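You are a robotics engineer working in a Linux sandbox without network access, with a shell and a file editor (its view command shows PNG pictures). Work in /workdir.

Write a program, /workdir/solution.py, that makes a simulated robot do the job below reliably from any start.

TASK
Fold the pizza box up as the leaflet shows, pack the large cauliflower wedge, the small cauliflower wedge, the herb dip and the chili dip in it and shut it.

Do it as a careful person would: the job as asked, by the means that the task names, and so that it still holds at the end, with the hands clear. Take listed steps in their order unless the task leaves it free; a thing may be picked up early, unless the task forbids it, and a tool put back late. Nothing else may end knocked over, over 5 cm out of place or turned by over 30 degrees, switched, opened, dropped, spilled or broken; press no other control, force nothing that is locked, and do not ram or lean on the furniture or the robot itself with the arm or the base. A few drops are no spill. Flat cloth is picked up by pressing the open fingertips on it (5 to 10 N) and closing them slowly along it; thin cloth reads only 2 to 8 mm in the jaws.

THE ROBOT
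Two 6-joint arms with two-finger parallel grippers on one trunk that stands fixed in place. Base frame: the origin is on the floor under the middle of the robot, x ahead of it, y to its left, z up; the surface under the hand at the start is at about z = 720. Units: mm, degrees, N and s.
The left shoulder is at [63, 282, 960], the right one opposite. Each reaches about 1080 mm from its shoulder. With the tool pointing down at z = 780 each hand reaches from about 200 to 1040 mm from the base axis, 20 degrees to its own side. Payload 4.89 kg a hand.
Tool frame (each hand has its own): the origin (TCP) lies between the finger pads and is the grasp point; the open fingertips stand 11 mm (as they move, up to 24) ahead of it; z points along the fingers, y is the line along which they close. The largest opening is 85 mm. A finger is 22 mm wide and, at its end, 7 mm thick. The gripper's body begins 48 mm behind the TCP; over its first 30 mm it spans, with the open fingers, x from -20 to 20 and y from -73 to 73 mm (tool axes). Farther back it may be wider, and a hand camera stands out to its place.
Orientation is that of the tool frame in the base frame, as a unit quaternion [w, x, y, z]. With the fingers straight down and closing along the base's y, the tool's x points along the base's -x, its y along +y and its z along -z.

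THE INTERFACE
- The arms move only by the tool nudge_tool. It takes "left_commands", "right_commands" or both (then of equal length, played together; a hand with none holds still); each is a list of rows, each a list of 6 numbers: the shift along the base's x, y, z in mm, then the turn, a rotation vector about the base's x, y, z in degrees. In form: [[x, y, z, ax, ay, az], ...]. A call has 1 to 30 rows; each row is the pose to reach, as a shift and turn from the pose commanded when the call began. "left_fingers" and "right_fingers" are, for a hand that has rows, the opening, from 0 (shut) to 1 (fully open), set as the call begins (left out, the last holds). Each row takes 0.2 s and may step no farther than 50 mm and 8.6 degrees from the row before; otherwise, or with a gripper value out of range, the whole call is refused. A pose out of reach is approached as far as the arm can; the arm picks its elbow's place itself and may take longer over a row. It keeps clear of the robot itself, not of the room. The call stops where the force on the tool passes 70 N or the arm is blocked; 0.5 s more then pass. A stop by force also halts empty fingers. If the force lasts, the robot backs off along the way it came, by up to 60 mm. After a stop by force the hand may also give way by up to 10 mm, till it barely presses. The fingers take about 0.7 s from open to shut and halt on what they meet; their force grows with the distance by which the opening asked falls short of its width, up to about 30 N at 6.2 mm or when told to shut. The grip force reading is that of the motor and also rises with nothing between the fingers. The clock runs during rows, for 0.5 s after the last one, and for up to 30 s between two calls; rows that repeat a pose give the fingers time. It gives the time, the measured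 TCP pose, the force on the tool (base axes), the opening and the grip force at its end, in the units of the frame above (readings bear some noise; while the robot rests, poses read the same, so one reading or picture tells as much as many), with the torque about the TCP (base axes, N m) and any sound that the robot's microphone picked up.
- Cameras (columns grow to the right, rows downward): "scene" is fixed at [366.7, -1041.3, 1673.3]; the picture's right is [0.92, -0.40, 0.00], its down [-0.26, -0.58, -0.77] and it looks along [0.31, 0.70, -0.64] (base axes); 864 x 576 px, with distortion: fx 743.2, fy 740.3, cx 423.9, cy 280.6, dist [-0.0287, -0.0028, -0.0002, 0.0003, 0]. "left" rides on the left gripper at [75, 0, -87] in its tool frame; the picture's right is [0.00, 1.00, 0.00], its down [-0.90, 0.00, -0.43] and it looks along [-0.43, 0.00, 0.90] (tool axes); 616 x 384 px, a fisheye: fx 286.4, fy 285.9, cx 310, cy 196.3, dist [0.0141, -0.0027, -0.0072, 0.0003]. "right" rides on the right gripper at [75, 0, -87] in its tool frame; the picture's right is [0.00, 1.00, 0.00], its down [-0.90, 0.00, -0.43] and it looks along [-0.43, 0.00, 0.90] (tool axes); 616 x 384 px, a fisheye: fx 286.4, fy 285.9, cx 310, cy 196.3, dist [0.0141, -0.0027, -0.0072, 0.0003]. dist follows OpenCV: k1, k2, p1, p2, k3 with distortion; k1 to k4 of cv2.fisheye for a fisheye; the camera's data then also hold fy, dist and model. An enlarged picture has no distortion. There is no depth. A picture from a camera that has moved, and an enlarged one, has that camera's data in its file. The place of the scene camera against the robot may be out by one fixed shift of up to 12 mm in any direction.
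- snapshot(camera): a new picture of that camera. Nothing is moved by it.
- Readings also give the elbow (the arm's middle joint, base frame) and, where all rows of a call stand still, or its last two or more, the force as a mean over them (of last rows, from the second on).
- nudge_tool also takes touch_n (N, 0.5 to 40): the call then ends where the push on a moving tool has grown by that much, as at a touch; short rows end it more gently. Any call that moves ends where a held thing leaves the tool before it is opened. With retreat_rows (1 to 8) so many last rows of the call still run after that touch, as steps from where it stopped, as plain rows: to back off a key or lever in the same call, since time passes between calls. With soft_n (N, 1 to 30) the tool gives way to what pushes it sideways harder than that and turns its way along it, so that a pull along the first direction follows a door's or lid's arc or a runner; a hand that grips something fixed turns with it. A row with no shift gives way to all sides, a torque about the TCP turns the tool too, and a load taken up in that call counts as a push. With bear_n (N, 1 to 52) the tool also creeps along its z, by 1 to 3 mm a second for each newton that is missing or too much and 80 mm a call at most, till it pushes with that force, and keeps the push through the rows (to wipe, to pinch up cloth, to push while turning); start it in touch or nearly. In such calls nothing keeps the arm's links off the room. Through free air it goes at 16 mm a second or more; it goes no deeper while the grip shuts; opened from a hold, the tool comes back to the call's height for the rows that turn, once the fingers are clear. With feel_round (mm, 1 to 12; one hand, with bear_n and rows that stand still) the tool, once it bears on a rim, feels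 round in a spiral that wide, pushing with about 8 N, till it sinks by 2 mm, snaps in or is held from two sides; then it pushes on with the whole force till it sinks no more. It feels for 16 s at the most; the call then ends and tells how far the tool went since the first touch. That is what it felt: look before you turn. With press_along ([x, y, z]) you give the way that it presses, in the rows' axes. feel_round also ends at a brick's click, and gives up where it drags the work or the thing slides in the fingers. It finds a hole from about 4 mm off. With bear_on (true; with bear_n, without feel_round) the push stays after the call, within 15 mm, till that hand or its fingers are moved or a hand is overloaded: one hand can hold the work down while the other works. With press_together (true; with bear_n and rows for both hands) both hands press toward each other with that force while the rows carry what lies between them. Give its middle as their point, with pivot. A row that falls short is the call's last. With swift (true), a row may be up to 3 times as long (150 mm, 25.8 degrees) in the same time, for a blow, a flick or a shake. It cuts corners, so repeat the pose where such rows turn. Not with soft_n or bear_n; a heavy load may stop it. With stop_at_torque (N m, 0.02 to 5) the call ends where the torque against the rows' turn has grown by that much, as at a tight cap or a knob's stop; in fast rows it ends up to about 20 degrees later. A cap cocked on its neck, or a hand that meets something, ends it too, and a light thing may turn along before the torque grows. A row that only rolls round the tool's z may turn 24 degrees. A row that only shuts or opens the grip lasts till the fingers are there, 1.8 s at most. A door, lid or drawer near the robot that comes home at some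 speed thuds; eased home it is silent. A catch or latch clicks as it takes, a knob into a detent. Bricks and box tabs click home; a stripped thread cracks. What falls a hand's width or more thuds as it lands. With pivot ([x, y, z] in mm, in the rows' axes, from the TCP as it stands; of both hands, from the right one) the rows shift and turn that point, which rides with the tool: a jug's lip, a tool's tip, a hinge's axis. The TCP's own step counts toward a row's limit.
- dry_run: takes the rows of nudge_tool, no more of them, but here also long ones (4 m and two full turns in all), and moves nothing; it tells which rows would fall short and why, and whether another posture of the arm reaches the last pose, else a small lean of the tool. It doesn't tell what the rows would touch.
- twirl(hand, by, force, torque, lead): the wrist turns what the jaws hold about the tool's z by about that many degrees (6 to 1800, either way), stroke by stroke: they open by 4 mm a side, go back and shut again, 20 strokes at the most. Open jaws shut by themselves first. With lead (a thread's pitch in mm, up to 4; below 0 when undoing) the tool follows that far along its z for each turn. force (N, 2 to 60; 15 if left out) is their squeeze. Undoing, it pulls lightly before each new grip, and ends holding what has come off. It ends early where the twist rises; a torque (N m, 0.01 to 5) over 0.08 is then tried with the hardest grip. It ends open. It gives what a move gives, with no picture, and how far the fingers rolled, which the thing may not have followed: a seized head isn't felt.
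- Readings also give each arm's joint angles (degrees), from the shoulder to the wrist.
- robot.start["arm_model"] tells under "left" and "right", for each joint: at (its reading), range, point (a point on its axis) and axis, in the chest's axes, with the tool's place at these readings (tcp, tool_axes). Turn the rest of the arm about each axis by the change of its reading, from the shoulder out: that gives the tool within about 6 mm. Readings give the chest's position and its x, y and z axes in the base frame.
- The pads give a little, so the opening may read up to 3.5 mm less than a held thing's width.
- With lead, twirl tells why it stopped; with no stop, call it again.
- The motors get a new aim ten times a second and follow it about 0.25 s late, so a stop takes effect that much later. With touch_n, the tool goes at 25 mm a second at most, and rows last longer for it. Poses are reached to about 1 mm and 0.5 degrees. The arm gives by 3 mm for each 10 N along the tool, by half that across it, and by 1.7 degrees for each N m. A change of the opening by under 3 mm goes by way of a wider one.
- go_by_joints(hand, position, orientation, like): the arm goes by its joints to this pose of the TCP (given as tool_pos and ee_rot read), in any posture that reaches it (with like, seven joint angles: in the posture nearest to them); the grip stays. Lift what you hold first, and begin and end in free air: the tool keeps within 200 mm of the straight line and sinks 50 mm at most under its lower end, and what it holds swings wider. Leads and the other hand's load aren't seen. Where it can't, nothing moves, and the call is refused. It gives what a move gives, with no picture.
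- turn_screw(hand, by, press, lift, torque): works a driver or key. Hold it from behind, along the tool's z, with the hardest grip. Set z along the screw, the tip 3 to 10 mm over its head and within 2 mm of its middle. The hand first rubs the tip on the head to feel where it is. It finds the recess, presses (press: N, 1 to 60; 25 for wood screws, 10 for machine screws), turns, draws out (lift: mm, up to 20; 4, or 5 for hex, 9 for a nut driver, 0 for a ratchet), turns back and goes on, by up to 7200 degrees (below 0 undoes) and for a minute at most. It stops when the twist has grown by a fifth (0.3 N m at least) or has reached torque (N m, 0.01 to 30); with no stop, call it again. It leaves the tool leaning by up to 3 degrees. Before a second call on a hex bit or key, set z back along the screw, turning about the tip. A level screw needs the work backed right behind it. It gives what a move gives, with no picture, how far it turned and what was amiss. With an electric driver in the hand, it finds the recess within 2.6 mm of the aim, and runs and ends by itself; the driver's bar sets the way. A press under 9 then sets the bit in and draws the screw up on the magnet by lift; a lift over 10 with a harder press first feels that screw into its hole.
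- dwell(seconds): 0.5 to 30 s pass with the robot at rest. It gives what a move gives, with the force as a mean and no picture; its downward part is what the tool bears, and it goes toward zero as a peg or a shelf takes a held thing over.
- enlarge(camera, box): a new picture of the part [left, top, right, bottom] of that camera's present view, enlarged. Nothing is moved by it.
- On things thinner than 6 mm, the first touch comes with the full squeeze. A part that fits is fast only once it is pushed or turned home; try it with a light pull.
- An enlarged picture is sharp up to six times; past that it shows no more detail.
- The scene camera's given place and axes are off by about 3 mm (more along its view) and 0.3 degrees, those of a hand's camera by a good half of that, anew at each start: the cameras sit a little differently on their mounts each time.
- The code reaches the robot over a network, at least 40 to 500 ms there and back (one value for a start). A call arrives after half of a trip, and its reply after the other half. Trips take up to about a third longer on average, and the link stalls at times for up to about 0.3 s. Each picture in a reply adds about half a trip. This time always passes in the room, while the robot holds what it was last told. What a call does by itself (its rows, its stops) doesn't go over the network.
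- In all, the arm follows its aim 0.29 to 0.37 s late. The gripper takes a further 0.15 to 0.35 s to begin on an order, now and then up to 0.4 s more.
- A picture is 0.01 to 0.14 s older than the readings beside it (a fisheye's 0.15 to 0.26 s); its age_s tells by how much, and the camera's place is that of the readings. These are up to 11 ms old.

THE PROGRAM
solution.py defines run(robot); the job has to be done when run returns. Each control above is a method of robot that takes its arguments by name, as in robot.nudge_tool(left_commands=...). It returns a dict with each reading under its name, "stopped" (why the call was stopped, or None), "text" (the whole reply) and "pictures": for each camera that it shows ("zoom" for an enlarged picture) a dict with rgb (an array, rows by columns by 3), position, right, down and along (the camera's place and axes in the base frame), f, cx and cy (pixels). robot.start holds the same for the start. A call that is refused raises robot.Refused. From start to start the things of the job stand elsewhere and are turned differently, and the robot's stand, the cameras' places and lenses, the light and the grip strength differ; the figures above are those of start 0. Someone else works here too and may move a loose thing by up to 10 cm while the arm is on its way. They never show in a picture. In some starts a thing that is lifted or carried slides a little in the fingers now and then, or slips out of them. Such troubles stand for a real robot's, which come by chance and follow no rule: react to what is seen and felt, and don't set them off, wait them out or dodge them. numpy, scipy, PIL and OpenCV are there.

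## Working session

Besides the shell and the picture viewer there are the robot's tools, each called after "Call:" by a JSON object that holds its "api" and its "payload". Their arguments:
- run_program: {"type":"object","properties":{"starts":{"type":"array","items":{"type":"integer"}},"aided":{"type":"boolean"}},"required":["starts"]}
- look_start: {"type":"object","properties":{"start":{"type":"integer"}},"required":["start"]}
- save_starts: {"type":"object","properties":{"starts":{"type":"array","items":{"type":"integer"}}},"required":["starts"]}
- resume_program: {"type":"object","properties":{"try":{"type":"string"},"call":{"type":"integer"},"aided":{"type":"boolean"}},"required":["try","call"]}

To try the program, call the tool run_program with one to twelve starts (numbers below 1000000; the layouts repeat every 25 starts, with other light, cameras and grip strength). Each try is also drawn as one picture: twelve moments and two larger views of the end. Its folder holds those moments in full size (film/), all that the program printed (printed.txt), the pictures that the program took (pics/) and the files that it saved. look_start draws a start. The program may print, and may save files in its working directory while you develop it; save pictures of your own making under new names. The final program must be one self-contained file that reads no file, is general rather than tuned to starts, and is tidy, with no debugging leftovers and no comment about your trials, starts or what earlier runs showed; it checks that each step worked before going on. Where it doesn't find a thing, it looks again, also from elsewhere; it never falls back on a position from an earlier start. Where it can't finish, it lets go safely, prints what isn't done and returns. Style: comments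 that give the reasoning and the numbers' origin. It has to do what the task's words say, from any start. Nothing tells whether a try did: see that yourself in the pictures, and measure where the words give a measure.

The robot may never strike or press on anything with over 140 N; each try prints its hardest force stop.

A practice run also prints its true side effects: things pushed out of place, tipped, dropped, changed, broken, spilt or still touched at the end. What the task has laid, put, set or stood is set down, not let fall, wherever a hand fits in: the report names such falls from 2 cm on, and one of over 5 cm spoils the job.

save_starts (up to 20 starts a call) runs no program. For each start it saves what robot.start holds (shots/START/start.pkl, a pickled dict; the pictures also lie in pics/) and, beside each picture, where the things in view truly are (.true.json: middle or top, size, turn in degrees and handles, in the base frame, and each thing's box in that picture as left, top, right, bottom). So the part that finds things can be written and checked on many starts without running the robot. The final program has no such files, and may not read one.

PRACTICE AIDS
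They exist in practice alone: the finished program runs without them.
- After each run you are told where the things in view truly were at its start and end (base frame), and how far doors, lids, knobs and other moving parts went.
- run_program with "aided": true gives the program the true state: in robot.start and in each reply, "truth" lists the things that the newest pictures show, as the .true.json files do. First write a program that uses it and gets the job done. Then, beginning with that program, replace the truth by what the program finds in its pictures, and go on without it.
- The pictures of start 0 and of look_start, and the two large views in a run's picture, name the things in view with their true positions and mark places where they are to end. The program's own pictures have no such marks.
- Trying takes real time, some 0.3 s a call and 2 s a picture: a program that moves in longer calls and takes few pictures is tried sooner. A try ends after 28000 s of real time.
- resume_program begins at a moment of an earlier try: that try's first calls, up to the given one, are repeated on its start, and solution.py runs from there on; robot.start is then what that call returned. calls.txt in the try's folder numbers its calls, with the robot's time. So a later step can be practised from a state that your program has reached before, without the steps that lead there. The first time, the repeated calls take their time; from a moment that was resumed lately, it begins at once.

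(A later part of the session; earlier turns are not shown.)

```bash
cd /workdir; cat src/10_base.py src/20_vision.py
```

```text
"""Fold a pizza box from its flat blank, pack two wedges and two dips in it and shut it.

The box frame, in which the folds are planned, lies on the table under the middle of the base
panel: u runs across the blank, away from the robot, v along it toward the front wall (the robot's
left) and z up.  Lengths are in mm, angles in degrees, forces in N.
"""
import cv2
import numpy as np
from scipy.optimize import least_squares
from scipy.spatial.transform import Rotation

TABLE = 720.0   # height of the table top, from the robot's description
CARD = 3.0      # thickness of the card; its creases turn about its middle
LEFT, RIGHT = 'left', 'right'


class Trouble(Exception):
    """A step did not work, and trying it again did not help."""


def vec(*x):
    return np.array(x, float)


def sin(a):
    return np.sin(np.radians(a))


def cos(a):
    return np.cos(np.radians(a))


def polar(r, a):
    return r * vec(cos(a), sin(a))


def heading(d):
    return float(np.degrees(np.arctan2(d[1], d[0])))


def rot(x, y, z):
    """Rotation matrix of a rotation vector in degrees."""
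    return Rotation.from_rotvec(np.radians([x, y, z])).as_matrix()


def turn_between(a, b):
    """Rotation vector, in degrees, that takes orientation a to b."""
    return np.degrees(Rotation.from_matrix(b @ a.T).as_rotvec())


norm = np.linalg.norm


# ------------------------------------------------------------------------- the blank's shape

def mirrored(half):
    return half + [(-u, v) for u, v in half[::-1]]


# name: (parent, a point of the crease, direction from the crease into the panel, outline), all
# on the flat blank.  The sizes were measured on enlarged hand-camera pictures of it.
PANELS = {
    'base': (None, (0, 0), (1, 0), mirrored([(101.5, -106.5), (101.5, 106.5)])),
    'front': ('base', (0, 106.5), (0, 1), mirrored([(103, 106.5), (103, 161.5)])),
    'top': ('front', (0, 161.5), (0, 1), mirrored([(99.3, 161.5), (99.3, 168)])),
    'inner': ('top', (0, 168), (0, 1), mirrored(
        [(99, 168), (96.4, 221.5), (74, 221.5), (72, 224.5), (41, 224.5), (39, 221.5)])),
    'back': ('base', (0, -106.5), (0, -1), mirrored([(102, -106.5), (102, -161.5)])),
    'lid': ('back', (0, -161.5), (0, -1), mirrored([(98.3, -161.5), (98.3, -364.5)])),
    'flap': ('lid', (0, -364.5), (0, -1), mirrored([(92.5, -364.5), (81.3, -410)])),
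}
for s in (-1, 1):
    PANELS['side', s] = ('base', (s * 101.5, 0), (s, 0), [(s * u, v) for u, v in (
        (101.5, -104.3), (156.3, -104.3), (156.3, 104.3), (101.5, 104.3))])
    PANELS['wing', s] = ('lid', (s * 97.5, 0), (s, 0), [(s * u, v) for u, v in (
        (97.5, -167), (106.5, -168.6), (115, -174), (126, -185.6), (135, -200), (144.2, -219),
        (144.2, -338.3), (97.5, -357))])
    for e in (-1, 1):
        PANELS['ear', s, e] = (('side', s), (0, e * 103.3), (0, e), [(s * u, e * v) for u, v in (
            (104.5, 103.3), (154.4, 103.3), (154.4, 143.5), (144.2, 163), (104.5, 163))])


def rim(outline, spacing=6.0):
    """Points all round an outline, with the direction of the edge at each."""
    corners = np.array(outline, float)
    points, ways = [], []
    for a, b in zip(corners, np.roll(corners, -1, 0)):
        n = int(np.ceil(norm(b - a) / spacing))
        points += [a + (b - a) * k / n for k in range(n)]
        ways += [(b - a) / norm(b - a)] * n
    return np.c_[points, np.zeros(len(points))], np.c_[ways, np.zeros(len(ways))]


RIMS = {name: rim(panel[3]) for name, panel in PANELS.items()}


def placed(place, folds):
    """Each panel's turn and shift from the flat blank to the base frame.

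    place is the box's (x, y, yaw); folds gives the angle of each crease that is not flat."""
    frames = {}
    for name, (parent, crease, (du, dv), _) in PANELS.items():
        if parent is None:
            frames[name] = rot(0, 0, place[2]), vec(place[0], place[1], TABLE + CARD / 2)
            continue
        turn, shift = frames[parent]
        if folds.get(name):
            own, at = rot(dv * folds[name], -du * folds[name], 0), vec(*crease, 0)
            turn, shift = turn @ own, shift + turn @ (at - own @ at)
        frames[name] = turn, shift
    return frames


# ------------------------------------------------------------------------- the things to pack

class Item:
    """A thing to pack.  Its place is (x, y, heading): its middle, and where its head points.

    colour maps log(red / green) and log(green / blue) to 0..1; slot is its (u, v) in the box."""

    def __init__(self, name, length, width, colour, slot):
        self.name, self.width, self.colour, self.slot = name, width, colour, vec(*slot)
        self.round = length == width
        if self.round:
            self.shape = np.array([polar(width / 2, a) for a in range(0, 360, 15)])
            # The pads take a dip by its lid, with their tips above the pan's 6 mm rim.
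            self.waist, self.tips, self.least = 0.0, 9.0, 0.25
        else:
            # A thin stem widens to the head; the pads take it where it is widest.
            half = [(-0.5, 0.15), (0.13, 0.49), (0.4, 0.41), (0.5, 0.08)]
            self.shape = np.array(half + [(a, -b) for a, b in half[::-1]]) * (length, width)
            self.waist, self.tips, self.least = 0.15 * length, 4.0, 0.4

    def outline(self, place):
        return self.shape @ rot(0, 0, place[2])[:2, :2].T + place[:2]


def roasted(red, yellow):
    """Cauliflower is yellower than card of the same redness; the lids are far off in redness."""
    return np.clip((yellow - 1.2 * red - 0.02) / 0.12, 0, 1) * (red > -0.05) * (red < 0.45)


# Glare washes a dip's lid out to a fifth of its colour, so these two go by its hue.

def green(red, yellow):
    return np.clip((np.minimum(-red, yellow) - 0.02) / 0.08, 0, 1)


def chili(red, yellow):
    return np.clip((red - 2 * abs(yellow) - 0.03) / 0.1, 0, 1)


# The slots leave 10 mm or more to the walls, where the lid's wings and flap come down, and room
# for the fingers between the things and for the knuckles between the side walls.
ITEMS = [Item('large cauliflower wedge', 107, 54, roasted, (-35, 27)),
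         Item('small cauliflower wedge', 84, 42, roasted, (38, 27)),
         Item('herb dip', 52, 52, green, (-36, -59)),
         Item('chili dip', 52, 52, chili, (36, -55))]


# ------------------------------------------------------------------------- pictures

class View:
    """One picture with its camera's data."""

    def __init__(self, name, picture):
        self.name, self.data = name, picture
        self.axes = np.array([picture['right'], picture['down'], picture['along']], float)
        self.position = np.array(picture['position'], float)
        self.rgb = cv2.GaussianBlur(np.asarray(picture['rgb'], np.float32), (0, 0), 0.7)
        # The ratio of red to blue tells brown card from the grey table in light and in shadow,
        # and a colour cast only adds a constant to its logarithm.  The 8 calms dark pixels.
        self.logs = np.log(self.rgb + 8)
        self.warmth = np.ascontiguousarray(self.logs[..., 0] - self.logs[..., 2])
        # The black fingers and the corners outside the lens's circle tell nothing.
        bright = self.rgb.max(-1)
        self.lit = (bright > 0.3 * np.percentile(bright, 65)).astype(np.float32)

    def project(self, points, fix):
        """Pixels of points in the base frame.  fix: the camera's shift and turn on its mount."""
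        q = ((points - self.position) @ self.axes.T - fix[:3]) @ rot(*fix[3:])
        x, y, z = np.moveaxis(q, -1, 0)
        k = self.data.get('dist')
        if self.data.get('model') == 'fisheye':
            r = np.hypot(x, y) + 1e-9
            t = np.minimum(np.arctan2(r, z), 1.4)
            scale = t * np.polyval([k[3], k[2], k[1], k[0], 1], t * t) / r
        else:
            scale = 1 / np.maximum(z, 1)
            if k is not None:
                scale = scale * (1 + k[0] * np.minimum((x * x + y * y) * scale ** 2, 2))
        f = self.data['f']
        return np.stack([self.data['cx'] + f * x * scale,
                         self.data['cy'] + self.data.get('fy', f) * y * scale], -1)


def sample(image, pixels):
    """An image's values at a 2-D array of pixels; 0 outside it."""
    p = pixels.astype(np.float32)
    return cv2.remap(image, p[..., 0], p[..., 1], cv2.INTER_LINEAR)


def grid(low, high, cell, z):
    """Points of a level grid; rows run along x and columns along y."""
    x, y = np.meshgrid(np.arange(low[0], high[0], cell), np.arange(low[1], high[1], cell),
                       indexing='ij')
    return np.stack([x, y, np.full(x.shape, z)], -1)


class Eyes:
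    """Finds the box by laying the outline of its model on the edges in the pictures."""

    STEP = 0.12    # least fall in warmth across the card's edge; card is 0.35 to 0.6 warmer

    def __init__(self):
        self.fix = {name: np.zeros(6) for name in (LEFT, RIGHT, 'scene')}

    def project(self, view, points):
        return view.project(points, self.fix[view.name])

    def silhouette(self, view, frames):
        mask = np.zeros(view.warmth.shape, np.uint8)
        for name, (turn, shift) in frames.items():
            pixels = self.project(view, RIMS[name][0] @ turn.T + shift)
            cv2.fillPoly(mask, [np.round(pixels * 16).astype(np.int32)], 1, shift=4)
        return mask.astype(np.float32)

    def outline(self, view, frames):
        """Per panel, its rim points that lie on the silhouette: points, pixels, ways out."""
        mask, found = self.silhouette(view, frames), {}
        for name, (turn, shift) in frames.items():
            way = RIMS[name][1]
            flat = RIMS[name][0] + way
            points = flat @ turn.T + shift
            pixels = self.project(view, points)
            along = self.project(view, points + way @ turn.T) - pixels
            out = along[:, ::-1] * (1, -1) / (norm(along, axis=1)[:, None] + 1e-9)
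            cover = sample(mask, pixels[:, None] + out[:, None] * vec(-6, -3, 3, 6)[:, None])
            lean = cover @ vec(1, 1, -1, -1)
            out *= np.sign(lean)[:, None]
            # Of the card's two faces, the one that shows farther out makes the silhouette.
            face = np.sign(((self.project(view, points + turn[:, 2]) - pixels) * out).sum(1))
            flat[:, 2] = face * CARD / 2
            keep = abs(lean) > 1.9
            if keep.any():
                found[name] = flat[keep], self.project(view, flat[keep] @ turn.T + shift), out[keep]
        return found

    def edges(self, view, pixels, out, reach):
        """How far out, within reach, the card's edge lies from each pixel; whether an edge is
        there; whether the spot is in plain view at all."""
        t = np.arange(-reach - 1.5, reach + 1.6, 0.5)
        line = pixels[:, None] + out[:, None] * t[:, None]
        warm, lit = sample(view.warmth, line), sample(view.lit, line) > 0.5
        fall = (warm[:, :-6] - warm[:, 6:]) * lit[:, :-6] * lit[:, 6:]
        t = t[3:-3]
        best = np.argmax(np.minimum(fall, 0.3 + 0.1 * fall) * (1 - 0.3 * (t / reach) ** 2), 1)
        steep = np.maximum(warm[:, 2:-4] - warm[:, 4:-2], 0) ** 2 * (abs(t - t[best, None]) <= 2)
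        offset = steep @ t / (steep.sum(1) + 1e-9)
        middle = len(t) // 2
        return offset, fall.max(1) > self.STEP, lit[:, middle] & lit[:, middle + 6]

    def fit(self, views, place, folds, free=(), cameras=(), reaches=(14, 9, 5, 3)):
        """Refine the box's place, the angles of the free creases and the named cameras' mounts.

        Returns the place, the folds and how many outline points are (on an edge, in view)."""
        def unpack(x):
            for i, name in enumerate(cameras):
                self.fix[name] = x[3 + len(free) + 6 * i:][:6].copy()
            return placed(x[:3], {**folds, **dict(zip(free, x[3:]))})

        def misses(x):
            frames = unpack(x)
            rows = [(x - start) / spread]
            for view, flats, targets, outs in matches:
                points = np.vstack([p @ frames[n][0].T + frames[n][1] for n, p in flats])
                rows.append(((self.project(view, points) - targets) * outs).sum(1))
            return np.concatenate(rows)

        start = np.r_[place, [folds[n] for n in free], np.zeros(6 * len(cameras))]
        # The mounts are off by about 2 mm and 0.2 degrees (robot's description).  Neighbouring
        # edge points share their errors, so these count about three times as much as one point.
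        spread = np.r_[[300] * 3, [10] * len(free), ([0.7] * 3 + [0.07] * 3) * len(cameras)]
        x = start.copy()
        for reach in reaches:
            frames, matches, tally = unpack(x), [], np.zeros(2, int)
            for view in views:
                flats, targets, outs = [], [], []
                for name, (flat, pixels, out) in self.outline(view, frames).items():
                    offset, edge, plain = self.edges(view, pixels, out, reach)
                    tally += (edge & plain & (abs(offset) < 2)).sum(), plain.sum()
                    flats.append((name, flat[edge]))
                    targets.append((pixels + out * offset[:, None])[edge])
                    outs.append(out[edge])
                if flats:
                    matches.append((view, flats, np.vstack(targets), np.vstack(outs)))

            def loss(z, n=len(x), soft=(reach / 4) ** 2):
                """Cauchy loss on the edges, against false ones; plain squares on the priors."""
                rho = np.array([soft * np.log1p(z / soft), 1 / (1 + z / soft), 0 * z])
                rho[:2, :n] = z[:n], np.ones(n)
                return rho

            x = least_squares(misses, x, loss=loss, max_nfev=12, xtol=1e-5).x
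        unpack(x)
        return x[:3], {**folds, **dict(zip(free, x[3:]))}, tally

    def search(self, views, folds, near):
        """The box's rough place anywhere on the table, by sliding its shape over the warmth."""
        cell, low = 5.0, vec(100, -1100)
        ground = grid(low, (1500, 900), cell, TABLE + CARD)
        total, count = np.zeros(ground.shape[:2], np.float32), 0.01
        for view in views:
            pixels = self.project(view, ground)
            warm, lit = sample(view.warmth, pixels), sample(view.lit, pixels) > 0.5
            total += np.clip(warm - np.percentile(warm[lit], 25), 0, 0.4) * lit
            count = count + lit
        warmth, eye, best = (total / count).astype(np.float32), views[0].position, (0, near)
        for yaw in range(-48, 49, 3):
            shape = np.zeros((140, 200), np.uint8)
            for name, (turn, shift) in placed((*near[:2], yaw), folds).items():
                p = RIMS[name][0] @ turn.T + shift - eye
                p = eye + p * (TABLE + CARD - eye[2]) / p[:, 2:]
                corners = (p[:, 1::-1] - near[1::-1]) / cell + (100, 70)
                cv2.fillPoly(shape, [np.round(corners).astype(np.int32)], 1)
            ring = cv2.dilate(shape, np.ones((11, 11), np.uint8)) - shape
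            pattern = (shape / shape.sum() - ring / ring.sum()).astype(np.float32)
            _, score, _, at = cv2.minMaxLoc(cv2.matchTemplate(warmth, pattern, cv2.TM_CCORR))
            if score > best[0]:
                best = score, vec(*(low + cell * vec(at[1] + 70, at[0] + 100)), yaw)
        return best[1]

    def angle(self, views, place, folds, name, angles):
        """Which of these angles of one crease makes the outline lie best on the edges."""
        def score(a):
            frames, points = placed(place, {**folds, name: a}), 0
            for view in views:
                for _, pixels, out in self.outline(view, frames).values():
                    offset, edge, plain = self.edges(view, pixels, out, 3)
                    points += np.where(edge, np.exp(-(offset / 2.5) ** 2), -0.5)[plain].sum()
            return points

        return max(angles, key=score)

    def spot(self, view, item, low, high, z, others=()):
        """Where the item lies between two corners of a level plane: (x, y, heading), or None.

        others: outlines of things already found, which are left out."""
        cell = max(1.0, norm(high - low) / 400)
        half = int(68 / cell)
        pixels = self.project(view, grid(low, high, cell, z))
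        seen = view.logs[view.lit > 0]
        logs = sample(view.logs, pixels) - np.median(seen - seen[:, 1:2], 0)
        colour = item.colour(logs[..., 0] - logs[..., 1], logs[..., 1] - logs[..., 2])
        colour = (colour * sample(view.lit, pixels)).astype(np.float32)
        for outline in others:
            cv2.fillPoly(colour, [np.round((outline - low)[:, ::-1] / cell).astype(np.int32)], 0)
        colour = np.pad(colour, half)

        def match(a):
            """Much colour within the outline and little in a band round it make a good score."""
            shape = np.zeros((2 * half + 1,) * 2, np.uint8)
            corners = item.outline((0, 0, a))[:, ::-1] / cell + half
            cv2.fillPoly(shape, [np.round(corners * 16).astype(np.int32)], 1, shift=4)
            ring = (cv2.distanceTransform(1 - shape, cv2.DIST_L2, 3) < 9 / cell) - 1.0 * shape
            pattern = (shape / shape.sum() - ring / ring.sum()).astype(np.float32)
            _, score, _, at = cv2.minMaxLoc(cv2.matchTemplate(colour, pattern, cv2.TM_CCORR))
            return score, at[::-1], a

        score, at, a = max(map(match, [0] if item.round else range(0, 360, 10)))
        if not item.round:
            score, at, a = max(map(match, np.arange(a - 6, a + 7, 1.5)))
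        return vec(*(low + cell * vec(*at)), a) if score > item.least else None
```

```bash
cd /workdir; cat src/30_arms.py; sed -n 1,260p src/40_job.py
```

```text
# ------------------------------------------------------------------------- the arms

DOWN = np.diag([-1.0, 1.0, -1.0])   # tool axes with the fingers down, closing along y
OPEN = 85.0
GIVE = 0.52   # mm by which a pressing hand's aim lies below it, per newton, as measured
# Turned so, a hand closes along u and its camera stands out away from the other hand.
ACROSS = {LEFT: -90, RIGHT: 90}


def tip(gap):
    """The point between the fingertips, in tool axes.  The fingers swing on 57 mm links, so their
    tips stand from 11 mm (open) to 24 mm (shut) ahead of the TCP."""
    return vec(0, 0, 23.9 - 57 * (1 - np.sqrt(1 - (gap / 114 - 0.113) ** 2)))


def pad(yaw, gap, toward, out=0.0):
    """The tip of the finger that lies toward a level direction, on its pad or `out` behind it."""
    side = np.sign((rot(0, 0, yaw) @ DOWN)[:2, 1] @ toward)
    return tip(gap) + vec(0, side * (gap / 2 + out), 0)


def raised(pose, height):
    return pose[0] + (0, 0, height), pose[1]


def between(a, b, share):
    return a[0] + share * (b[0] - a[0]), rot(*share * turn_between(a[1], b[1])) @ a[1]


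def apart(a, b):
    """Distance of two poses; a degree counts as 3 mm."""
    return norm(a[0] - b[0]) + 3 * norm(turn_between(a[1], b[1]))


def nearest(path, pose):
    """The pose on a path that lies nearest to the given one."""
    def foot(a, b):
        way = b[0] - a[0]
        return between(a, b, np.clip((pose[0] - a[0]) @ way / (way @ way + 1e-9), 0, 1))

    return min(map(foot, path, path[1:]), key=lambda p: apart(p, pose))


class Arms:
    """Moves the hands through poses, each a pair (position, axes) in the base frame."""

    def __init__(self, robot):
        self.robot, self.reading = robot, robot.start
        self.aim = {hand: self.pose(hand) for hand in (LEFT, RIGHT)}
        self.carrying = False
        self.clicks = 0

    def pose(self, hand):
        w, x, y, z = self.reading[hand + '_ee_rot']
        return vec(*self.reading[hand + '_tool_pos']), Rotation.from_quat([x, y, z, w]).as_matrix()

    def gap(self, hand):
        return self.reading[hand + '_finger_gap']

    def force(self, hand):
        return vec(*self.reading[hand + '_contact_force'])

    def note(self, reading):
        self.reading = reading
        self.clicks += str(reading.get('heard')).count('click')

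    def wait(self, seconds):
        self.note(self.robot.dwell(seconds=seconds))

    def picture(self, hand):
        return View(hand, self.robot.snapshot(camera=hand)['pictures'][hand])

    def rows(self, paths, step, turn, rest):
        """Cut the hands' paths into equally many rows of at most step mm and turn degrees."""
        length = max(len(path) for path in paths.values())
        paths = {h: [self.aim[h], *p, *p[-1:] * (length - len(p))] for h, p in paths.items()}
        rows = {hand: [] for hand in paths}
        for i in range(length):
            legs = {hand: path[i:i + 2] for hand, path in paths.items()}
            n = max(max(norm(b[0] - a[0]) / step, norm(turn_between(a[1], b[1])) / turn)
                    for a, b in legs.values())
            n = max(1, int(np.ceil(n - 1e-6)))
            for hand, (a, b) in legs.items():
                rows[hand] += [between(a, b, k / n) for k in range(1, n + 1)]
        return {hand: r + r[-1:] * rest for hand, r in rows.items()}

    def move(self, paths, gap=None, step=45, turn=8, rest=0, slack=12, **options):
        """Take the hands along their paths, then rest for some rows.  True if a touch ended it.

        slack: how far from its path's end a hand may stay that has come to the end of its reach."""
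        rows = self.rows(paths, step, turn, rest)
        total, first, restarts = len(next(iter(rows.values()))), 0, 0
        while first < total:
            call, last, before = dict(options), min(first + 30, total), dict(self.aim)
            for hand in rows:
                p0, axes0 = before[hand]
                call[hand + '_commands'] = [[*map(float, p - p0), *map(float, turn_between(axes0, a))]
                                            for p, a in rows[hand][first:last]]
                if gap is not None and first == 0:
                    call[hand + '_fingers'] = float(gap / OPEN)
            try:
                self.note(self.robot.nudge_tool(**call))
            except self.robot.Refused as refusal:
                raise Trouble(f'a move was refused ({refusal})')
            stopped = self.reading['stopped']
            for hand in rows:
                # After a stop the robot goes on from where the hand really is.
                self.aim[hand] = self.pose(hand) if stopped else rows[hand][last - 1]
            if not stopped and 'out of reach' in self.reading['text']:
                self.aim.update({hand: self.pose(hand) for hand in rows})
                if any(apart(r[-1], self.aim[hand]) > slack for hand, r in rows.items()):
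                    raise Trouble('a pose is out of reach')
                return False
            if not stopped:
                first = last
            elif 'as much as was asked' in stopped:
                # After a touch it goes on from the nearest point of the path.
                for hand in rows:
                    self.aim[hand] = nearest([before[hand]] + rows[hand][first:last], self.pose(hand))
                return True
            elif 'left the tool' in stopped and not self.carrying and restarts < 3:
                # Card that springs off an empty hand counts as a lost thing: go on from there.
                restarts += 1
                first = min(range(first, last),
                            key=lambda i: sum(apart(r[i], self.aim[h]) for h, r in rows.items()))
            else:
                self.aim = {hand: self.pose(hand) for hand in self.aim}
                raise Trouble(stopped)
        for hand in rows:
            # The robot takes its rows from its own aim, which stops and presses shift a little.  A
            # free hand shows that aim but for the joints' play of 2 mm, so readings are averaged.
            if norm(self.force(hand)) < 2:
                far = norm(self.pose(hand)[0] - self.aim[hand][0]) > 5
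                self.aim[hand] = between(self.aim[hand], self.pose(hand), 1 if far else 0.25)
        return False

    def go(self, hand, *path, **options):
        return self.move({hand: list(path)}, **options)

    def grip(self, hand, gap, rest=4):
        """Set the opening where the hand stands; the fingers need about a second."""
        self.go(hand, self.aim[hand], gap=gap, rest=rest)
        return self.gap(hand)

    def bear(self, hand, force):
        """Press down with a force that stays on while the other hand works."""
        self.go(hand, self.aim[hand], rest=5, bear_n=force, bear_on=True, press_along=[0, 0, -1])
        self.aim[hand] = self.level(hand, -GIVE * force)

    def level(self, hand, height):
        """The hand's aim, shifted to a height above where the hand really is."""
        return raised(self.aim[hand], self.pose(hand)[0][2] + height - self.aim[hand][0][2])

    def unload(self, hand):
        """Ease a press off, till the fingers are 8 mm above the card."""
        self.go(hand, self.level(hand, 8), step=6, rest=2)


# ------------------------------------------------------------------------- the job

def lid_point(back, lid, along, out=0.0):
    """(v, z) of a point `along` the lid from its crease and `out` from its middle plane."""
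    p = vec(106.5, CARD / 2) + polar(55, back) + polar(along, back + lid) + polar(out, back + lid - 90)
    return vec(-p[0], p[1])


class Bench:
    """The box on the table: where it is, how it is folded, and how to see, hold and shift it."""

    def __init__(self, robot):
        self.arms, self.eyes = Arms(robot), Eyes()
        self.go = self.arms.go
        self.place = vec(700, 0, 0)   # until the blank is found, look straight ahead
        self.folds = {}               # angle of each crease, as last seen
        self.loose = []               # the creases that no other panel keeps at their angle
        self.edge = None              # x of the table's front edge
        self.work = None              # where the box is to lie while it is folded
        self.holding = None           # (hand, v) of the hand that presses the box down

    # ---- box frame

    def axes(self):
        return rot(0, 0, self.place[2])

    def to_base(self, point):
        return vec(*self.place[:2], TABLE) + self.axes() @ vec(*point)

    def to_box(self, point):
        return (point - vec(*self.place[:2], TABLE)) @ self.axes()

    def at(self, point, yaw, lean=(0, 0), tool=(0, 0, 0)):
        """The pose that has the tool's point `tool` at a point of the box frame, with the hand
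        turned by yaw and its body leaning toward (u, v) by those angles."""
        axes = self.axes() @ rot(-lean[1], lean[0], 0) @ rot(0, 0, yaw) @ DOWN
        return self.to_base(point) - axes @ vec(*tool), axes

    def where(self, hand, tool):
        position, axes = self.arms.pose(hand)
        return self.to_box(position + axes @ tool)

    def force(self, hand):
        return self.arms.force(hand) @ self.axes()

    def shifted(self, hand, *by):
        position, axes = self.arms.aim[hand]
        return position + self.axes() @ vec(*by), axes

    # ---- plain moves

    def lifted(self, hand, height):
        return raised(self.arms.aim[hand], max(0, TABLE + height - self.arms.aim[hand][0][2]))

    def over(self, hand, pose, gap, height=110):
        """Up, across above the walls and down.  The last 36 mm are slowed, as the arm overshoots
        at full speed."""
        if self.arms.aim[hand][0][2] < TABLE + height - 1:
            self.go(hand, self.lifted(hand, height))
        above = max(0, TABLE + height - pose[0][2])
        self.go(hand, *[raised(pose, h) for h in (above, above, 36, 20, 9, 3, 0) if h <= above],
                gap=gap, rest=1)

    def feel(self, hand, by, force):
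        """Creep along `by` till the hand touches something; tells whether it did."""
        return self.go(hand, self.shifted(hand, *by), step=3, touch_n=force)

    def rise(self, hands):
        """Lift the hands straight up; a pressing hand lets the card go gently first."""
        if self.holding and self.holding[0] in hands:
            self.arms.unload(self.holding[0])
            self.holding = None
        low = [hand for hand in hands if self.arms.aim[hand][0][2] < TABLE + self.top() + 50]
        if low:
            self.arms.move({hand: [self.lifted(hand, self.top() + 60)] for hand in low})

    def top(self):
        """Height of the box's highest point, and at least that of its walls."""
        return max(60, *((RIMS[name][0] @ turn[2]).max() + shift[2] - TABLE
                         for name, (turn, shift) in placed(self.place, self.folds).items()))

    # ---- looking

    def viewpoint(self, hand, v=None, yaw=0, aside=(0, 0, 0)):
        """A pose that has the hand's camera 320 mm over the box's middle line, in easy reach."""
        if v is None:
            v = 130 if hand == LEFT else -160
            if hand == RIGHT and self.holding:
                v = min(v, self.holding[1] - 135)
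        u = min(55 * cos(yaw), 765 - self.place[0])
        return self.at(vec(u, v, max(235, self.top() + 110)) + aside, yaw)

    def locate(self, views, measure=None):
        """Fit the box to the pictures; measure names creases and the angles each may have."""
        measure = measure or {}

        def fit(start):
            place, folds, tally = self.eyes.fit(views, start, self.folds, self.loose)
            if measure:
                for name, angles in measure.items():
                    folds[name] = self.eyes.angle(views, place, folds, name, angles)
                place, folds, tally = self.eyes.fit(views, place, folds, self.loose, reaches=(6, 4, 3))
            return *tally, place, folds

        good, seen, place, folds = max(map(fit, (self.place, self.eyes.search(views, self.folds, self.place))),
                                       key=lambda result: result[0])
        # The outline has some 300 points to a picture; the other arm may hide a third of them.
        if good < 80 or good < 0.5 * seen:
            return False
        # A crease that was not looked for may be seen badly from here, so its angle is not kept.
        self.place = place
        self.folds.update({name: folds[name] for name in measure})
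        return True

    def look(self, *hands, measure=None, v=None, yaws=None):
        """Find the box with these hands' cameras, from other places too if need be."""
        self.rise(hands)
        for aside in ((0, 0, 0), (-30, 0, 70), (-110, 0, 110)):
            self.arms.move({hand: [self.viewpoint(hand, (v or {}).get(hand), (yaws or {}).get(hand, 0),
                                                  aside)] for hand in hands}, gap=OPEN, rest=2, slack=150)
            views = [self.arms.picture(hand) for hand in hands]
            if self.locate(views, measure):
                return views
        raise Trouble('the box is not to be seen in the shape it should have')

    # ---- shifting and holding

    def find_edge(self):
        """Feel for the table's front edge with a fingertip, to the left of the blank."""
        for x in self.place[0] - vec(270, 360):
            pose = vec(x, self.place[1] + 270, TABLE + 15) - DOWN @ tip(0), DOWN
            self.over(LEFT, pose, 0)
            # 8 mm down the finger meets the table top's edge and nothing mounted under it.
            if self.go(LEFT, raised(pose, -23), step=4, touch_n=3):
                continue
            if not self.go(LEFT, (pose[0] + (260, 0, -23), DOWN), step=10, touch_n=3):
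                break
            self.edge = self.arms.pose(LEFT)[0][0] + 11   # half the finger's width
            self.go(LEFT, self.shifted(LEFT, -15, 0, 0))
            return
        raise Trouble("the table's edge was not felt")

    def astray(self, slack):
        """Whether the base or the lid is more than slack off its working place in x, or twice
        that in y."""
        off = [self.to_base((0, v, 0))[:2] - self.work[:2] - (0, v) for v in (0, -275)]
        return bool((np.abs(off) > (slack, 2 * slack)).any())

    def slide(self):
        """Drag the box to its working place with one hand on the base and one on the lid."""
        # The fingers are shut: open ones curl and dig in when dragged along their closing line.
        spots = {LEFT: (45, 20), RIGHT: (-250, -10)}
        poses = {h: self.at((0, v, 14), ACROSS[h], (0, lean), tip(0)) for h, (v, lean) in spots.items()}
        self.rise(poses)
        self.arms.move({h: [raised(p, z) for z in (80, 80, 36, 20, 9, 3, 0)] for h, p in poses.items()},
                       gap=0, rest=1)
        for hand in poses:
            if not self.feel(hand, (0, 0, -20), 3):
                raise Trouble('no card under the fingers')
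        # 7 mm deeper each hand presses with about 11 N: the pads grip, and the card still glides.
        self.arms.move({hand: [self.shifted(hand, 0, 0, -7)] for hand in poses}, rest=2)
        turn, old = rot(0, 0, self.work[2] - self.place[2]), vec(*self.place[:2], 0)
        self.arms.move({h: [(vec(*self.work[:2], 0) + turn @ (p - old), turn @ axes)]
                        for h, (p, axes) in self.arms.aim.items()}, step=12, turn=3, rest=2)
        self.place = self.work.copy()
        self.arms.move({hand: [self.shifted(hand, 0, 0, 20)] for hand in poses}, step=10)

    def settle(self, slack):
        """Slide the box till it lies right; it lags the fingers by about a tenth each time."""
        for _ in range(6):
            if not self.astray(slack):
                return
            self.slide()
            self.look(LEFT, RIGHT, v={LEFT: 130, RIGHT: -290}, yaws=ACROSS)
        raise Trouble('the box does not slide to its working place')

    def hold(self, hand, v, z=CARD, force=40):
        """Press the box down on its middle line, leaning away from the other hand."""
        other, lean = (RIGHT, 25) if hand == LEFT else (LEFT, -25)
        for _ in range(3):
            if self.holding == (hand, v):
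                return
            self.rise((LEFT, RIGHT))
            self.settle(12)
            self.go(other, self.viewpoint(other, min(-160, v - 135) if other == RIGHT else None), gap=OPEN)
            aimed = self.to_base((0, v, z))
            self.over(hand, self.at((0, v, z + 12), ACROSS[hand], (0, lean), tip(55)), 55)
            if self.feel(hand, (0, 0, -20), 3):
                self.arms.bear(hand, force)
                self.holding = hand, v
            self.look(other)
            if norm(self.to_base((0, v, z)) - aimed) > 8:
                self.rise((hand,))
        if self.holding != (hand, v):
            raise Trouble('the box could not be held down')


class Folder(Bench):
    """Steps 1 to 8 of the leaflet.

    A crease springs back to about 0.6 of the angle at which it was held for some seconds, so a
    wall that is to stand is first folded to about 150 degrees."""

    def set_out(self):
        """Lay the blank square, with its near side and wing out over the table's edge, where a
        finger gets under them, and with its far side in reach."""
        start = self.arms.robot.start['pictures']
        if self.work is not None or not self.locate([View(h, start[h]) for h in (RIGHT, LEFT)]):
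            self.look(LEFT, RIGHT)
        if self.work is None:
            self.find_edge()
            # At x = 700 both hands reach the far ears; from 80 to 110 mm behind the edge the base
            # lies firm and the wing overhangs by 35 mm or more.  In y the blank backs off from
            # the pan, so that a finger fits before the inner wall.
            self.work = vec(np.clip(700, self.edge + 80, self.edge + 110),
                            np.clip(self.place[1] - 30, -135, -75), 0)
            self.look(RIGHT)
        self.settle(5)
        # A camera's error on its mount turns with the hand and the blank does not, so pictures
        # with the hands turned two ways tell the one from the other.
        views = self.look(LEFT, RIGHT, v={LEFT: 130, RIGHT: -290}, yaws=ACROSS)
        before = self.place
        views += self.look(LEFT, RIGHT)
        if norm(self.place - before) > 12:
            raise Trouble('the blank was moved')
        self.place, _, _ = self.eyes.fit(views, self.place, {}, cameras=(LEFT, RIGHT), reaches=(6, 4, 3))

    def lift_edge(self, hand, pose, way, start, crease, length, push):
        """Peel a flat panel off the table: press a pad on its edge and swing it up by friction.

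        pose(a, z) has the pad at a along `way`; the edge lies at crease + length."""
        for _ in range(3):
            self.over(hand, pose(start, 10), OPEN)
            self.feel(hand, (0, 0, -18), 2)
            self.go(hand, self.shifted(hand, *-7 * way, -1))
            for _ in range(12):
                self.go(hand, self.shifted(hand, *-1.5 * way, 0), rest=2)
                if self.force(hand)[:2] @ way > push:
                    break
            else:
                raise Trouble('no edge was felt where the panel should end')
            # The arc is quick and spirals in a little, else the edge creeps off the pad.
            lead = self.to_box(self.arms.aim[hand][0])[:2] @ way - self.to_box(pose(0, 0)[0])[:2] @ way
            self.go(hand, *[pose(lead - length * (1 - cos(t)) - 0.75 * t / 8, length * sin(t) - 1)
                            for t in range(8, 41, 8)], rest=6)
            if norm(self.force(hand)) > 4:
                return
            self.go(hand, pose(crease + length + 10, 40))
        raise Trouble('a panel slips off the finger')

    def bend(self, name, last, seconds=6):
        """Fold a side, a wing or the flap to `last` degrees with the right hand's outer pad."""
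        kind = name if name == 'flap' else name[0]
        # Where along the crease the finger works, the panel's width, how far from the crease the
        # fingertip rides over it, and the push on its edge that lifts it.
        along, width, ride, push = {'side': (-55, 54.8, 43, 12), 'wing': (-275, 47, 34, 12),
                                    'flap': (0, 46, 33.5, 8)}[kind]
        crease, way = vec(*PANELS[name][1]) + (0, along), vec(*PANELS[name][2])
        yaw = 0 if kind == 'flap' else 90
```

```bash
cd /workdir; sed -n 261,502p src/40_job.py
```

```text
        tool = pad(yaw, OPEN, way)

        def pose(a, z, lean=3):
            return self.at((*crease + a * way, z), yaw, lean * way, tool)

        def riding(t):
            a, z = polar(ride, t) + polar(CARD / 2, t - 90)
            return pose(a, z + CARD / 2)

        # On the way up the fingertip stays 12 mm below the panel's edge, so it cannot slip off.
        if way[0] < 0:
            self.over(RIGHT, pose(width + 8, -12, 15), OPEN)
            path = [pose(width * cos(t) - 6.6 + t / 25, width * sin(t) - 12, 15 * min(1, (90 - t) / 40))
                    for t in range(0, 65, 8)]
        else:
            if self.folds.get(name, 0) < 15:
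                # Lifted to 40 degrees it falls back to 20: enough to get the finger below its edge.
                self.lift_edge(RIGHT, pose, way, width + 7, 0, width, push)
                self.go(RIGHT, pose(width + 4, width * sin(40)), pose(width + 7, 15),
                        pose(width + 6, 2), step=20)
            else:
                self.over(RIGHT, pose(width + 7, 6), OPEN)
            path = [pose(width * cos(t) - 3, max(2 if self.folds.get(name, 0) < 15 else 5,
                                                 width * sin(t) - 12)) for t in range(16, 65, 8)]
        self.go(RIGHT, *path, *map(riding, np.linspace(min(80, last), last, 6)), turn=8.5, rest=1)
        # The arm gives under the crease's push; the fingertip's true place tells the true angle.
        aim = last
        for _ in range(3):
            q = self.where(RIGHT, tool)
            a, z = (q[:2] - crease) @ way, q[2] - CARD / 2
            angle = heading((a, z)) + np.degrees(CARD / 2 / np.hypot(a, z))
            if angle > last - 1.5 or norm(self.force(RIGHT)) > 25:
                break
            aim += 1.4 * (last - angle)
            self.go(RIGHT, riding(aim), rest=1)
        self.arms.wait(seconds)
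        rest = 0.6 * last
        self.go(RIGHT, *map(riding, np.linspace(last, rest + 5, 3)[1:]),
                pose(width * cos(rest) + 18, ride * sin(rest) + 4), pose(width * cos(rest) + 22, 90),
                step=25)
        self.folds[name] = rest
        self.loose += [name] * (name not in self.loose)

    def crease(self, name, last, least, most):
        """Bend a panel till it stays at `least` degrees or more, going up to `most` for it."""
        for _ in range(3):
            if self.folds.get(name, 0) >= least:
                return
            self.bend(name, last)
            self.look(RIGHT, measure={name: range(0, 121, 6)})
            if self.folds[name] > least - 15:
                last = min(most, last + (least + 3 - self.folds[name]) / 0.6)
        if self.folds[name] < least - 3:
            raise Trouble(f'a panel stays at {self.folds[name]:.0f} degrees')

    def sides(self):
        """Step 2.  Under 80 degrees a side would hold its ear in the inner wall's way."""
        self.hold(LEFT, 45)
        for s in (-1, 1):
            for e in (-1, 1):
                # The flat walls bend the ears outward as the side comes down on them.
                if ('ear', s, e) not in self.loose:
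                    self.folds['ear', s, e] = -14
                    self.loose.append(('ear', s, e))
            self.crease(('side', s), 149, 84, 155)

    def ear(self, hand, s, e):
        """Swing an ear in with the flat of the shut fingers, which turn along with it."""
        def pose(t, off=1.5):
            along, behind = vec(-s * sin(t), e * cos(t)), vec(s * cos(t), e * sin(t))
            point = vec(s * 102.1, e * 103.3) + 38 * along + off * behind
            # The wrist's roll ends at about 175 degrees.
            return self.at((*point, 12), np.clip(ACROSS[hand] + s * e * (t - 90), -162, 162),
                           (7.5 - 1.5 * cos(t)) * behind, tip(0) - (11, 0, 0))

        def outside(u, z):
            return self.at((s * u, e * 70, z), ACROSS[hand], tool=pad(ACROSS[hand], 0, (-s, 0), 7))

        self.over(hand, pose(0, 30), 0)
        caught = self.go(hand, *map(pose, np.linspace(0, 148, 11)), touch_n=10)
        if not caught:
            self.arms.wait(6)
            self.go(hand, *map(pose, (128, 108, 88)))
        # The ear's push leaves the side a few degrees open; a nudge from outside rights it.
        self.go(hand, self.shifted(hand, 0, 0, 70), outside(130, 80), outside(130, 43),
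                outside(104, 43), outside(104, 43), outside(122, 45), outside(124, 85), step=30)
        self.folds['ear', s, e] = 87
        self.loose = [name for name in self.loose if name != ('ear', s, e)]
        return not caught

    def ears(self):
        """Step 3: the right hand folds the back ears and the left hand the front ones."""
        for hand, e, holder in ((RIGHT, -1, (LEFT, 45)), (LEFT, 1, (RIGHT, -40))):
            for _ in range(3):
                out = [s for s in (-1, 1) if self.folds['ear', s, e] < 60]
                if not out:
                    break
                self.hold(*holder)
                caught = [s for s in out if not self.ear(hand, s, e)]
                # An ear shows in the outline up to about 50 degrees; beyond, the finger's free
                # passage to 148 degrees tells that it is in.
                self.look(hand, measure={('ear', s, e): (87, 40, 15, -15) for s in out})
                for s in caught:
                    self.folds['ear', s, e] = min(55, self.folds['ear', s, e])
            else:
                raise Trouble('an ear stays out')

    def front_up(self):
        """Step 4: peel the inner wall up, get a finger under it and raise the front wall by it."""
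        way = vec(0, 1)

        def pose(v, z, lean=3):
            return self.at((0, v, z), 0, (0, lean), pad(0, OPEN, way))

        if self.folds.get('front', 0) < 20:
            self.lift_edge(LEFT, pose, way, 228.5, 166.5, 55, 6)
            self.go(LEFT, pose(226, 35), pose(232, 20, 35), pose(228, 6, 35), pose(213, 6, 35), step=20)
            # Pushed square to the card, the front wall's crease yields before the two above it.
            self.go(LEFT, *[pose(*vec(106.5, 1.5) + polar(r, t), 35) for t, r in (
                (8, 106), (16, 105.5), (24, 105), (35, 104), (50, 102), (65, 100), (80, 98), (95, 96))],
                step=15)
            self.go(LEFT, pose(130, 92, 35), pose(175, 82, 35), pose(235, 75, 40), pose(265, 75, 40),
                    step=25)
            self.folds.update(front=40, top=7, inner=8)
            self.loose += [name for name in ('front', 'inner') if name not in self.loose]
        self.look(LEFT, measure={'front': range(0, 91, 6)})
        if self.folds['front'] < 25:
            raise Trouble('the front wall did not come up')

    def front_over(self):
        """Steps 5 and 6: the left hand's outer finger backs the front wall while its inner finger
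        rolls the inner wall over and down; then the jaws pinch the two walls together."""
        def jaws(v, z, gap, lean):
            """The outer finger's pad at (v, z); 68 along the wall leaves room for the right hand."""
            return self.at((68, *vec(v, z) + polar(gap / 2, 180 - lean)), 0, (0, lean), tip(gap))

        def inner(v, z, lean):
            return jaws(*vec(v, z) + polar(54, -lean), 54, lean)

        self.go(LEFT, inner(215, 150, 30), inner(215, 115, 40), inner(220, 90, 40), inner(215, 66, 42),
                inner(190, 58, 46), gap=54, step=25)
        self.go(LEFT, *[inner(*vec(106.5, 1.5) + polar(95, t), lean) for t, lean in (
            (45, 50), (55, 53), (70, 59), (85, 62), (97, 62))], jaws(109.5, 41, 54, 60), step=12)
        self.go(LEFT, jaws(109.5, 40, 54, 41), jaws(109.5, 36, 54, 25), jaws(109.5, 24, 54, 15),
                turn=4, step=8)
        for z, gap, lean in ((22, 42, 11), (16, 31, 5), (13, 20, 0), (13, 12, 0)):
            self.go(LEFT, jaws(108.7, z, gap, lean), turn=5, step=8)
            self.arms.grip(LEFT, gap, rest=3)
        self.go(LEFT, jaws(108, 13, 9.4, 0), gap=7, rest=5)
        # Two walls with the ears between them are 9.5 mm thick.  Tabs that scrape on the base
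        # creep the last bit under the grip.
        for _ in range(12):
            if self.arms.gap(LEFT) < 10.5:
                break
            self.arms.wait(3)
        if not 7.8 < self.arms.gap(LEFT) < 10.5:
            raise Trouble(f'the folded front wall is {self.arms.gap(LEFT):.0f} mm thick')

    def front_lock(self):
        """Press the wall's top till both tabs click into the slots in the base."""
        def pose(u, v, z):
            return self.at((u, v, z), 0, (-15, -10), tip(0))

        self.holding = None
        self.arms.unload(RIGHT)
        self.go(RIGHT, self.at((-30, -40, 80), 90, (0, -25), tip(0)), pose(-70, 0, 90),
                pose(-60, 101.5, 85), pose(-60, 101.5, 70), gap=0)
        if not self.feel(RIGHT, (0, 0, -15), 4):
            raise Trouble("the front wall's top was not felt")
        for force in (22, 32, 42, 50):
            self.arms.bear(RIGHT, force)
            if self.arms.clicks >= 2:
                break
        # With the pinch off, the same push squares the wall up.
        self.arms.grip(LEFT, 30, rest=5)
        self.arms.bear(RIGHT, 36)
        self.arms.wait(4)
        self.arms.unload(RIGHT)

    def front(self):
        self.hold(RIGHT, -40)
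        self.front_up()
        self.arms.clicks = 0
        self.front_over()
        self.front_lock()
        self.folds.update({'front': 90, 'top': 90, 'inner': 90, ('side', -1): 90, ('side', 1): 90})
        self.loose = []
        self.look(LEFT, RIGHT, measure={'front': (90, 75, 60, 45)})
        if self.arms.clicks < 2 or self.folds['front'] < 90:
            raise Trouble('the front wall did not lock')

    def by_flap(self, back, lid, flap, out=27):
        """The right hand's pose when it pinches the flap's middle, `out` from its crease."""
        v, z = lid_point(back, lid, 203) + polar(out, 180 - back - lid - flap)
        return self.at((0, v, z), 0, (0, back + lid + flap - 90), tip(0))

    def pinch_flap(self):
        """Take the raised flap by its edge.  Pushed from the table, the lid would only curl."""
        angles = [self.folds.get(name, 0) for name in ('back', 'lid', 'flap')]
        self.over(RIGHT, self.by_flap(*angles, 62), 26)
        self.go(RIGHT, self.by_flap(*angles), step=12, rest=1)
        self.arms.grip(RIGHT, 0)
        self.carry_lid()

    def carry_lid(self, *states, **options):
        """Carry the pinched flap through (back wall, lid, flap) angles and check the pinch."""
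        if states:
            self.go(RIGHT, *[self.by_flap(*state) for state in states], **options)
        if not CARD - 1.5 < self.arms.gap(RIGHT) < CARD + 2:
            raise Trouble('the flap is not in the fingers')

    def drop_flap(self, back, lid, flap):
        """Open the pinch where the lid rests by itself, and draw the fingers off the flap."""
        self.arms.grip(RIGHT, 40)
        self.go(RIGHT, self.by_flap(back, lid, flap, 85), step=15)
        self.folds.update(back=back, lid=lid, flap=flap)

    def back_up(self):
        """Step 7: raise the back wall.  It is laid down again, because the wings can only be
        creased hard enough, and the box be packed, with the lid on the table."""
        self.hold(LEFT, 45)
        if self.folds.get('flap', 0) < 30:
            self.bend('flap', 72, seconds=2)
            self.look(RIGHT, measure={'flap': range(0, 91, 6)}, v={RIGHT: -320})
            if self.folds['flap'] < 30:
                raise Trouble('the flap did not come up')
        self.pinch_flap()
        # The three creases share the bend; these are about the shares they take.
        way = [(0, 0, 45), (3, 6, 42), (10, 13, 38), (20, 17, 34), (35, 20, 30), (50, 20, 28),
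               (65, 20, 26), (78, 20, 25), (91, 20, 25)]
        self.carry_lid(*way[1:], rest=3)
        self.carry_lid(*way[-2::-1], step=35, rest=2)
        self.drop_flap(0, 0, 43)

    def lid_parts(self):
        """Step 8.  The wings must lean in a little to pass the side walls.  The flap must not
        stay square: its spring against the inner wall is what keeps the box shut."""
        self.hold(LEFT, -196)
        for s in (-1, 1):
            self.crease(('wing', s), 160, 91, 166)
        self.crease('flap', 106, 55, 116)
```

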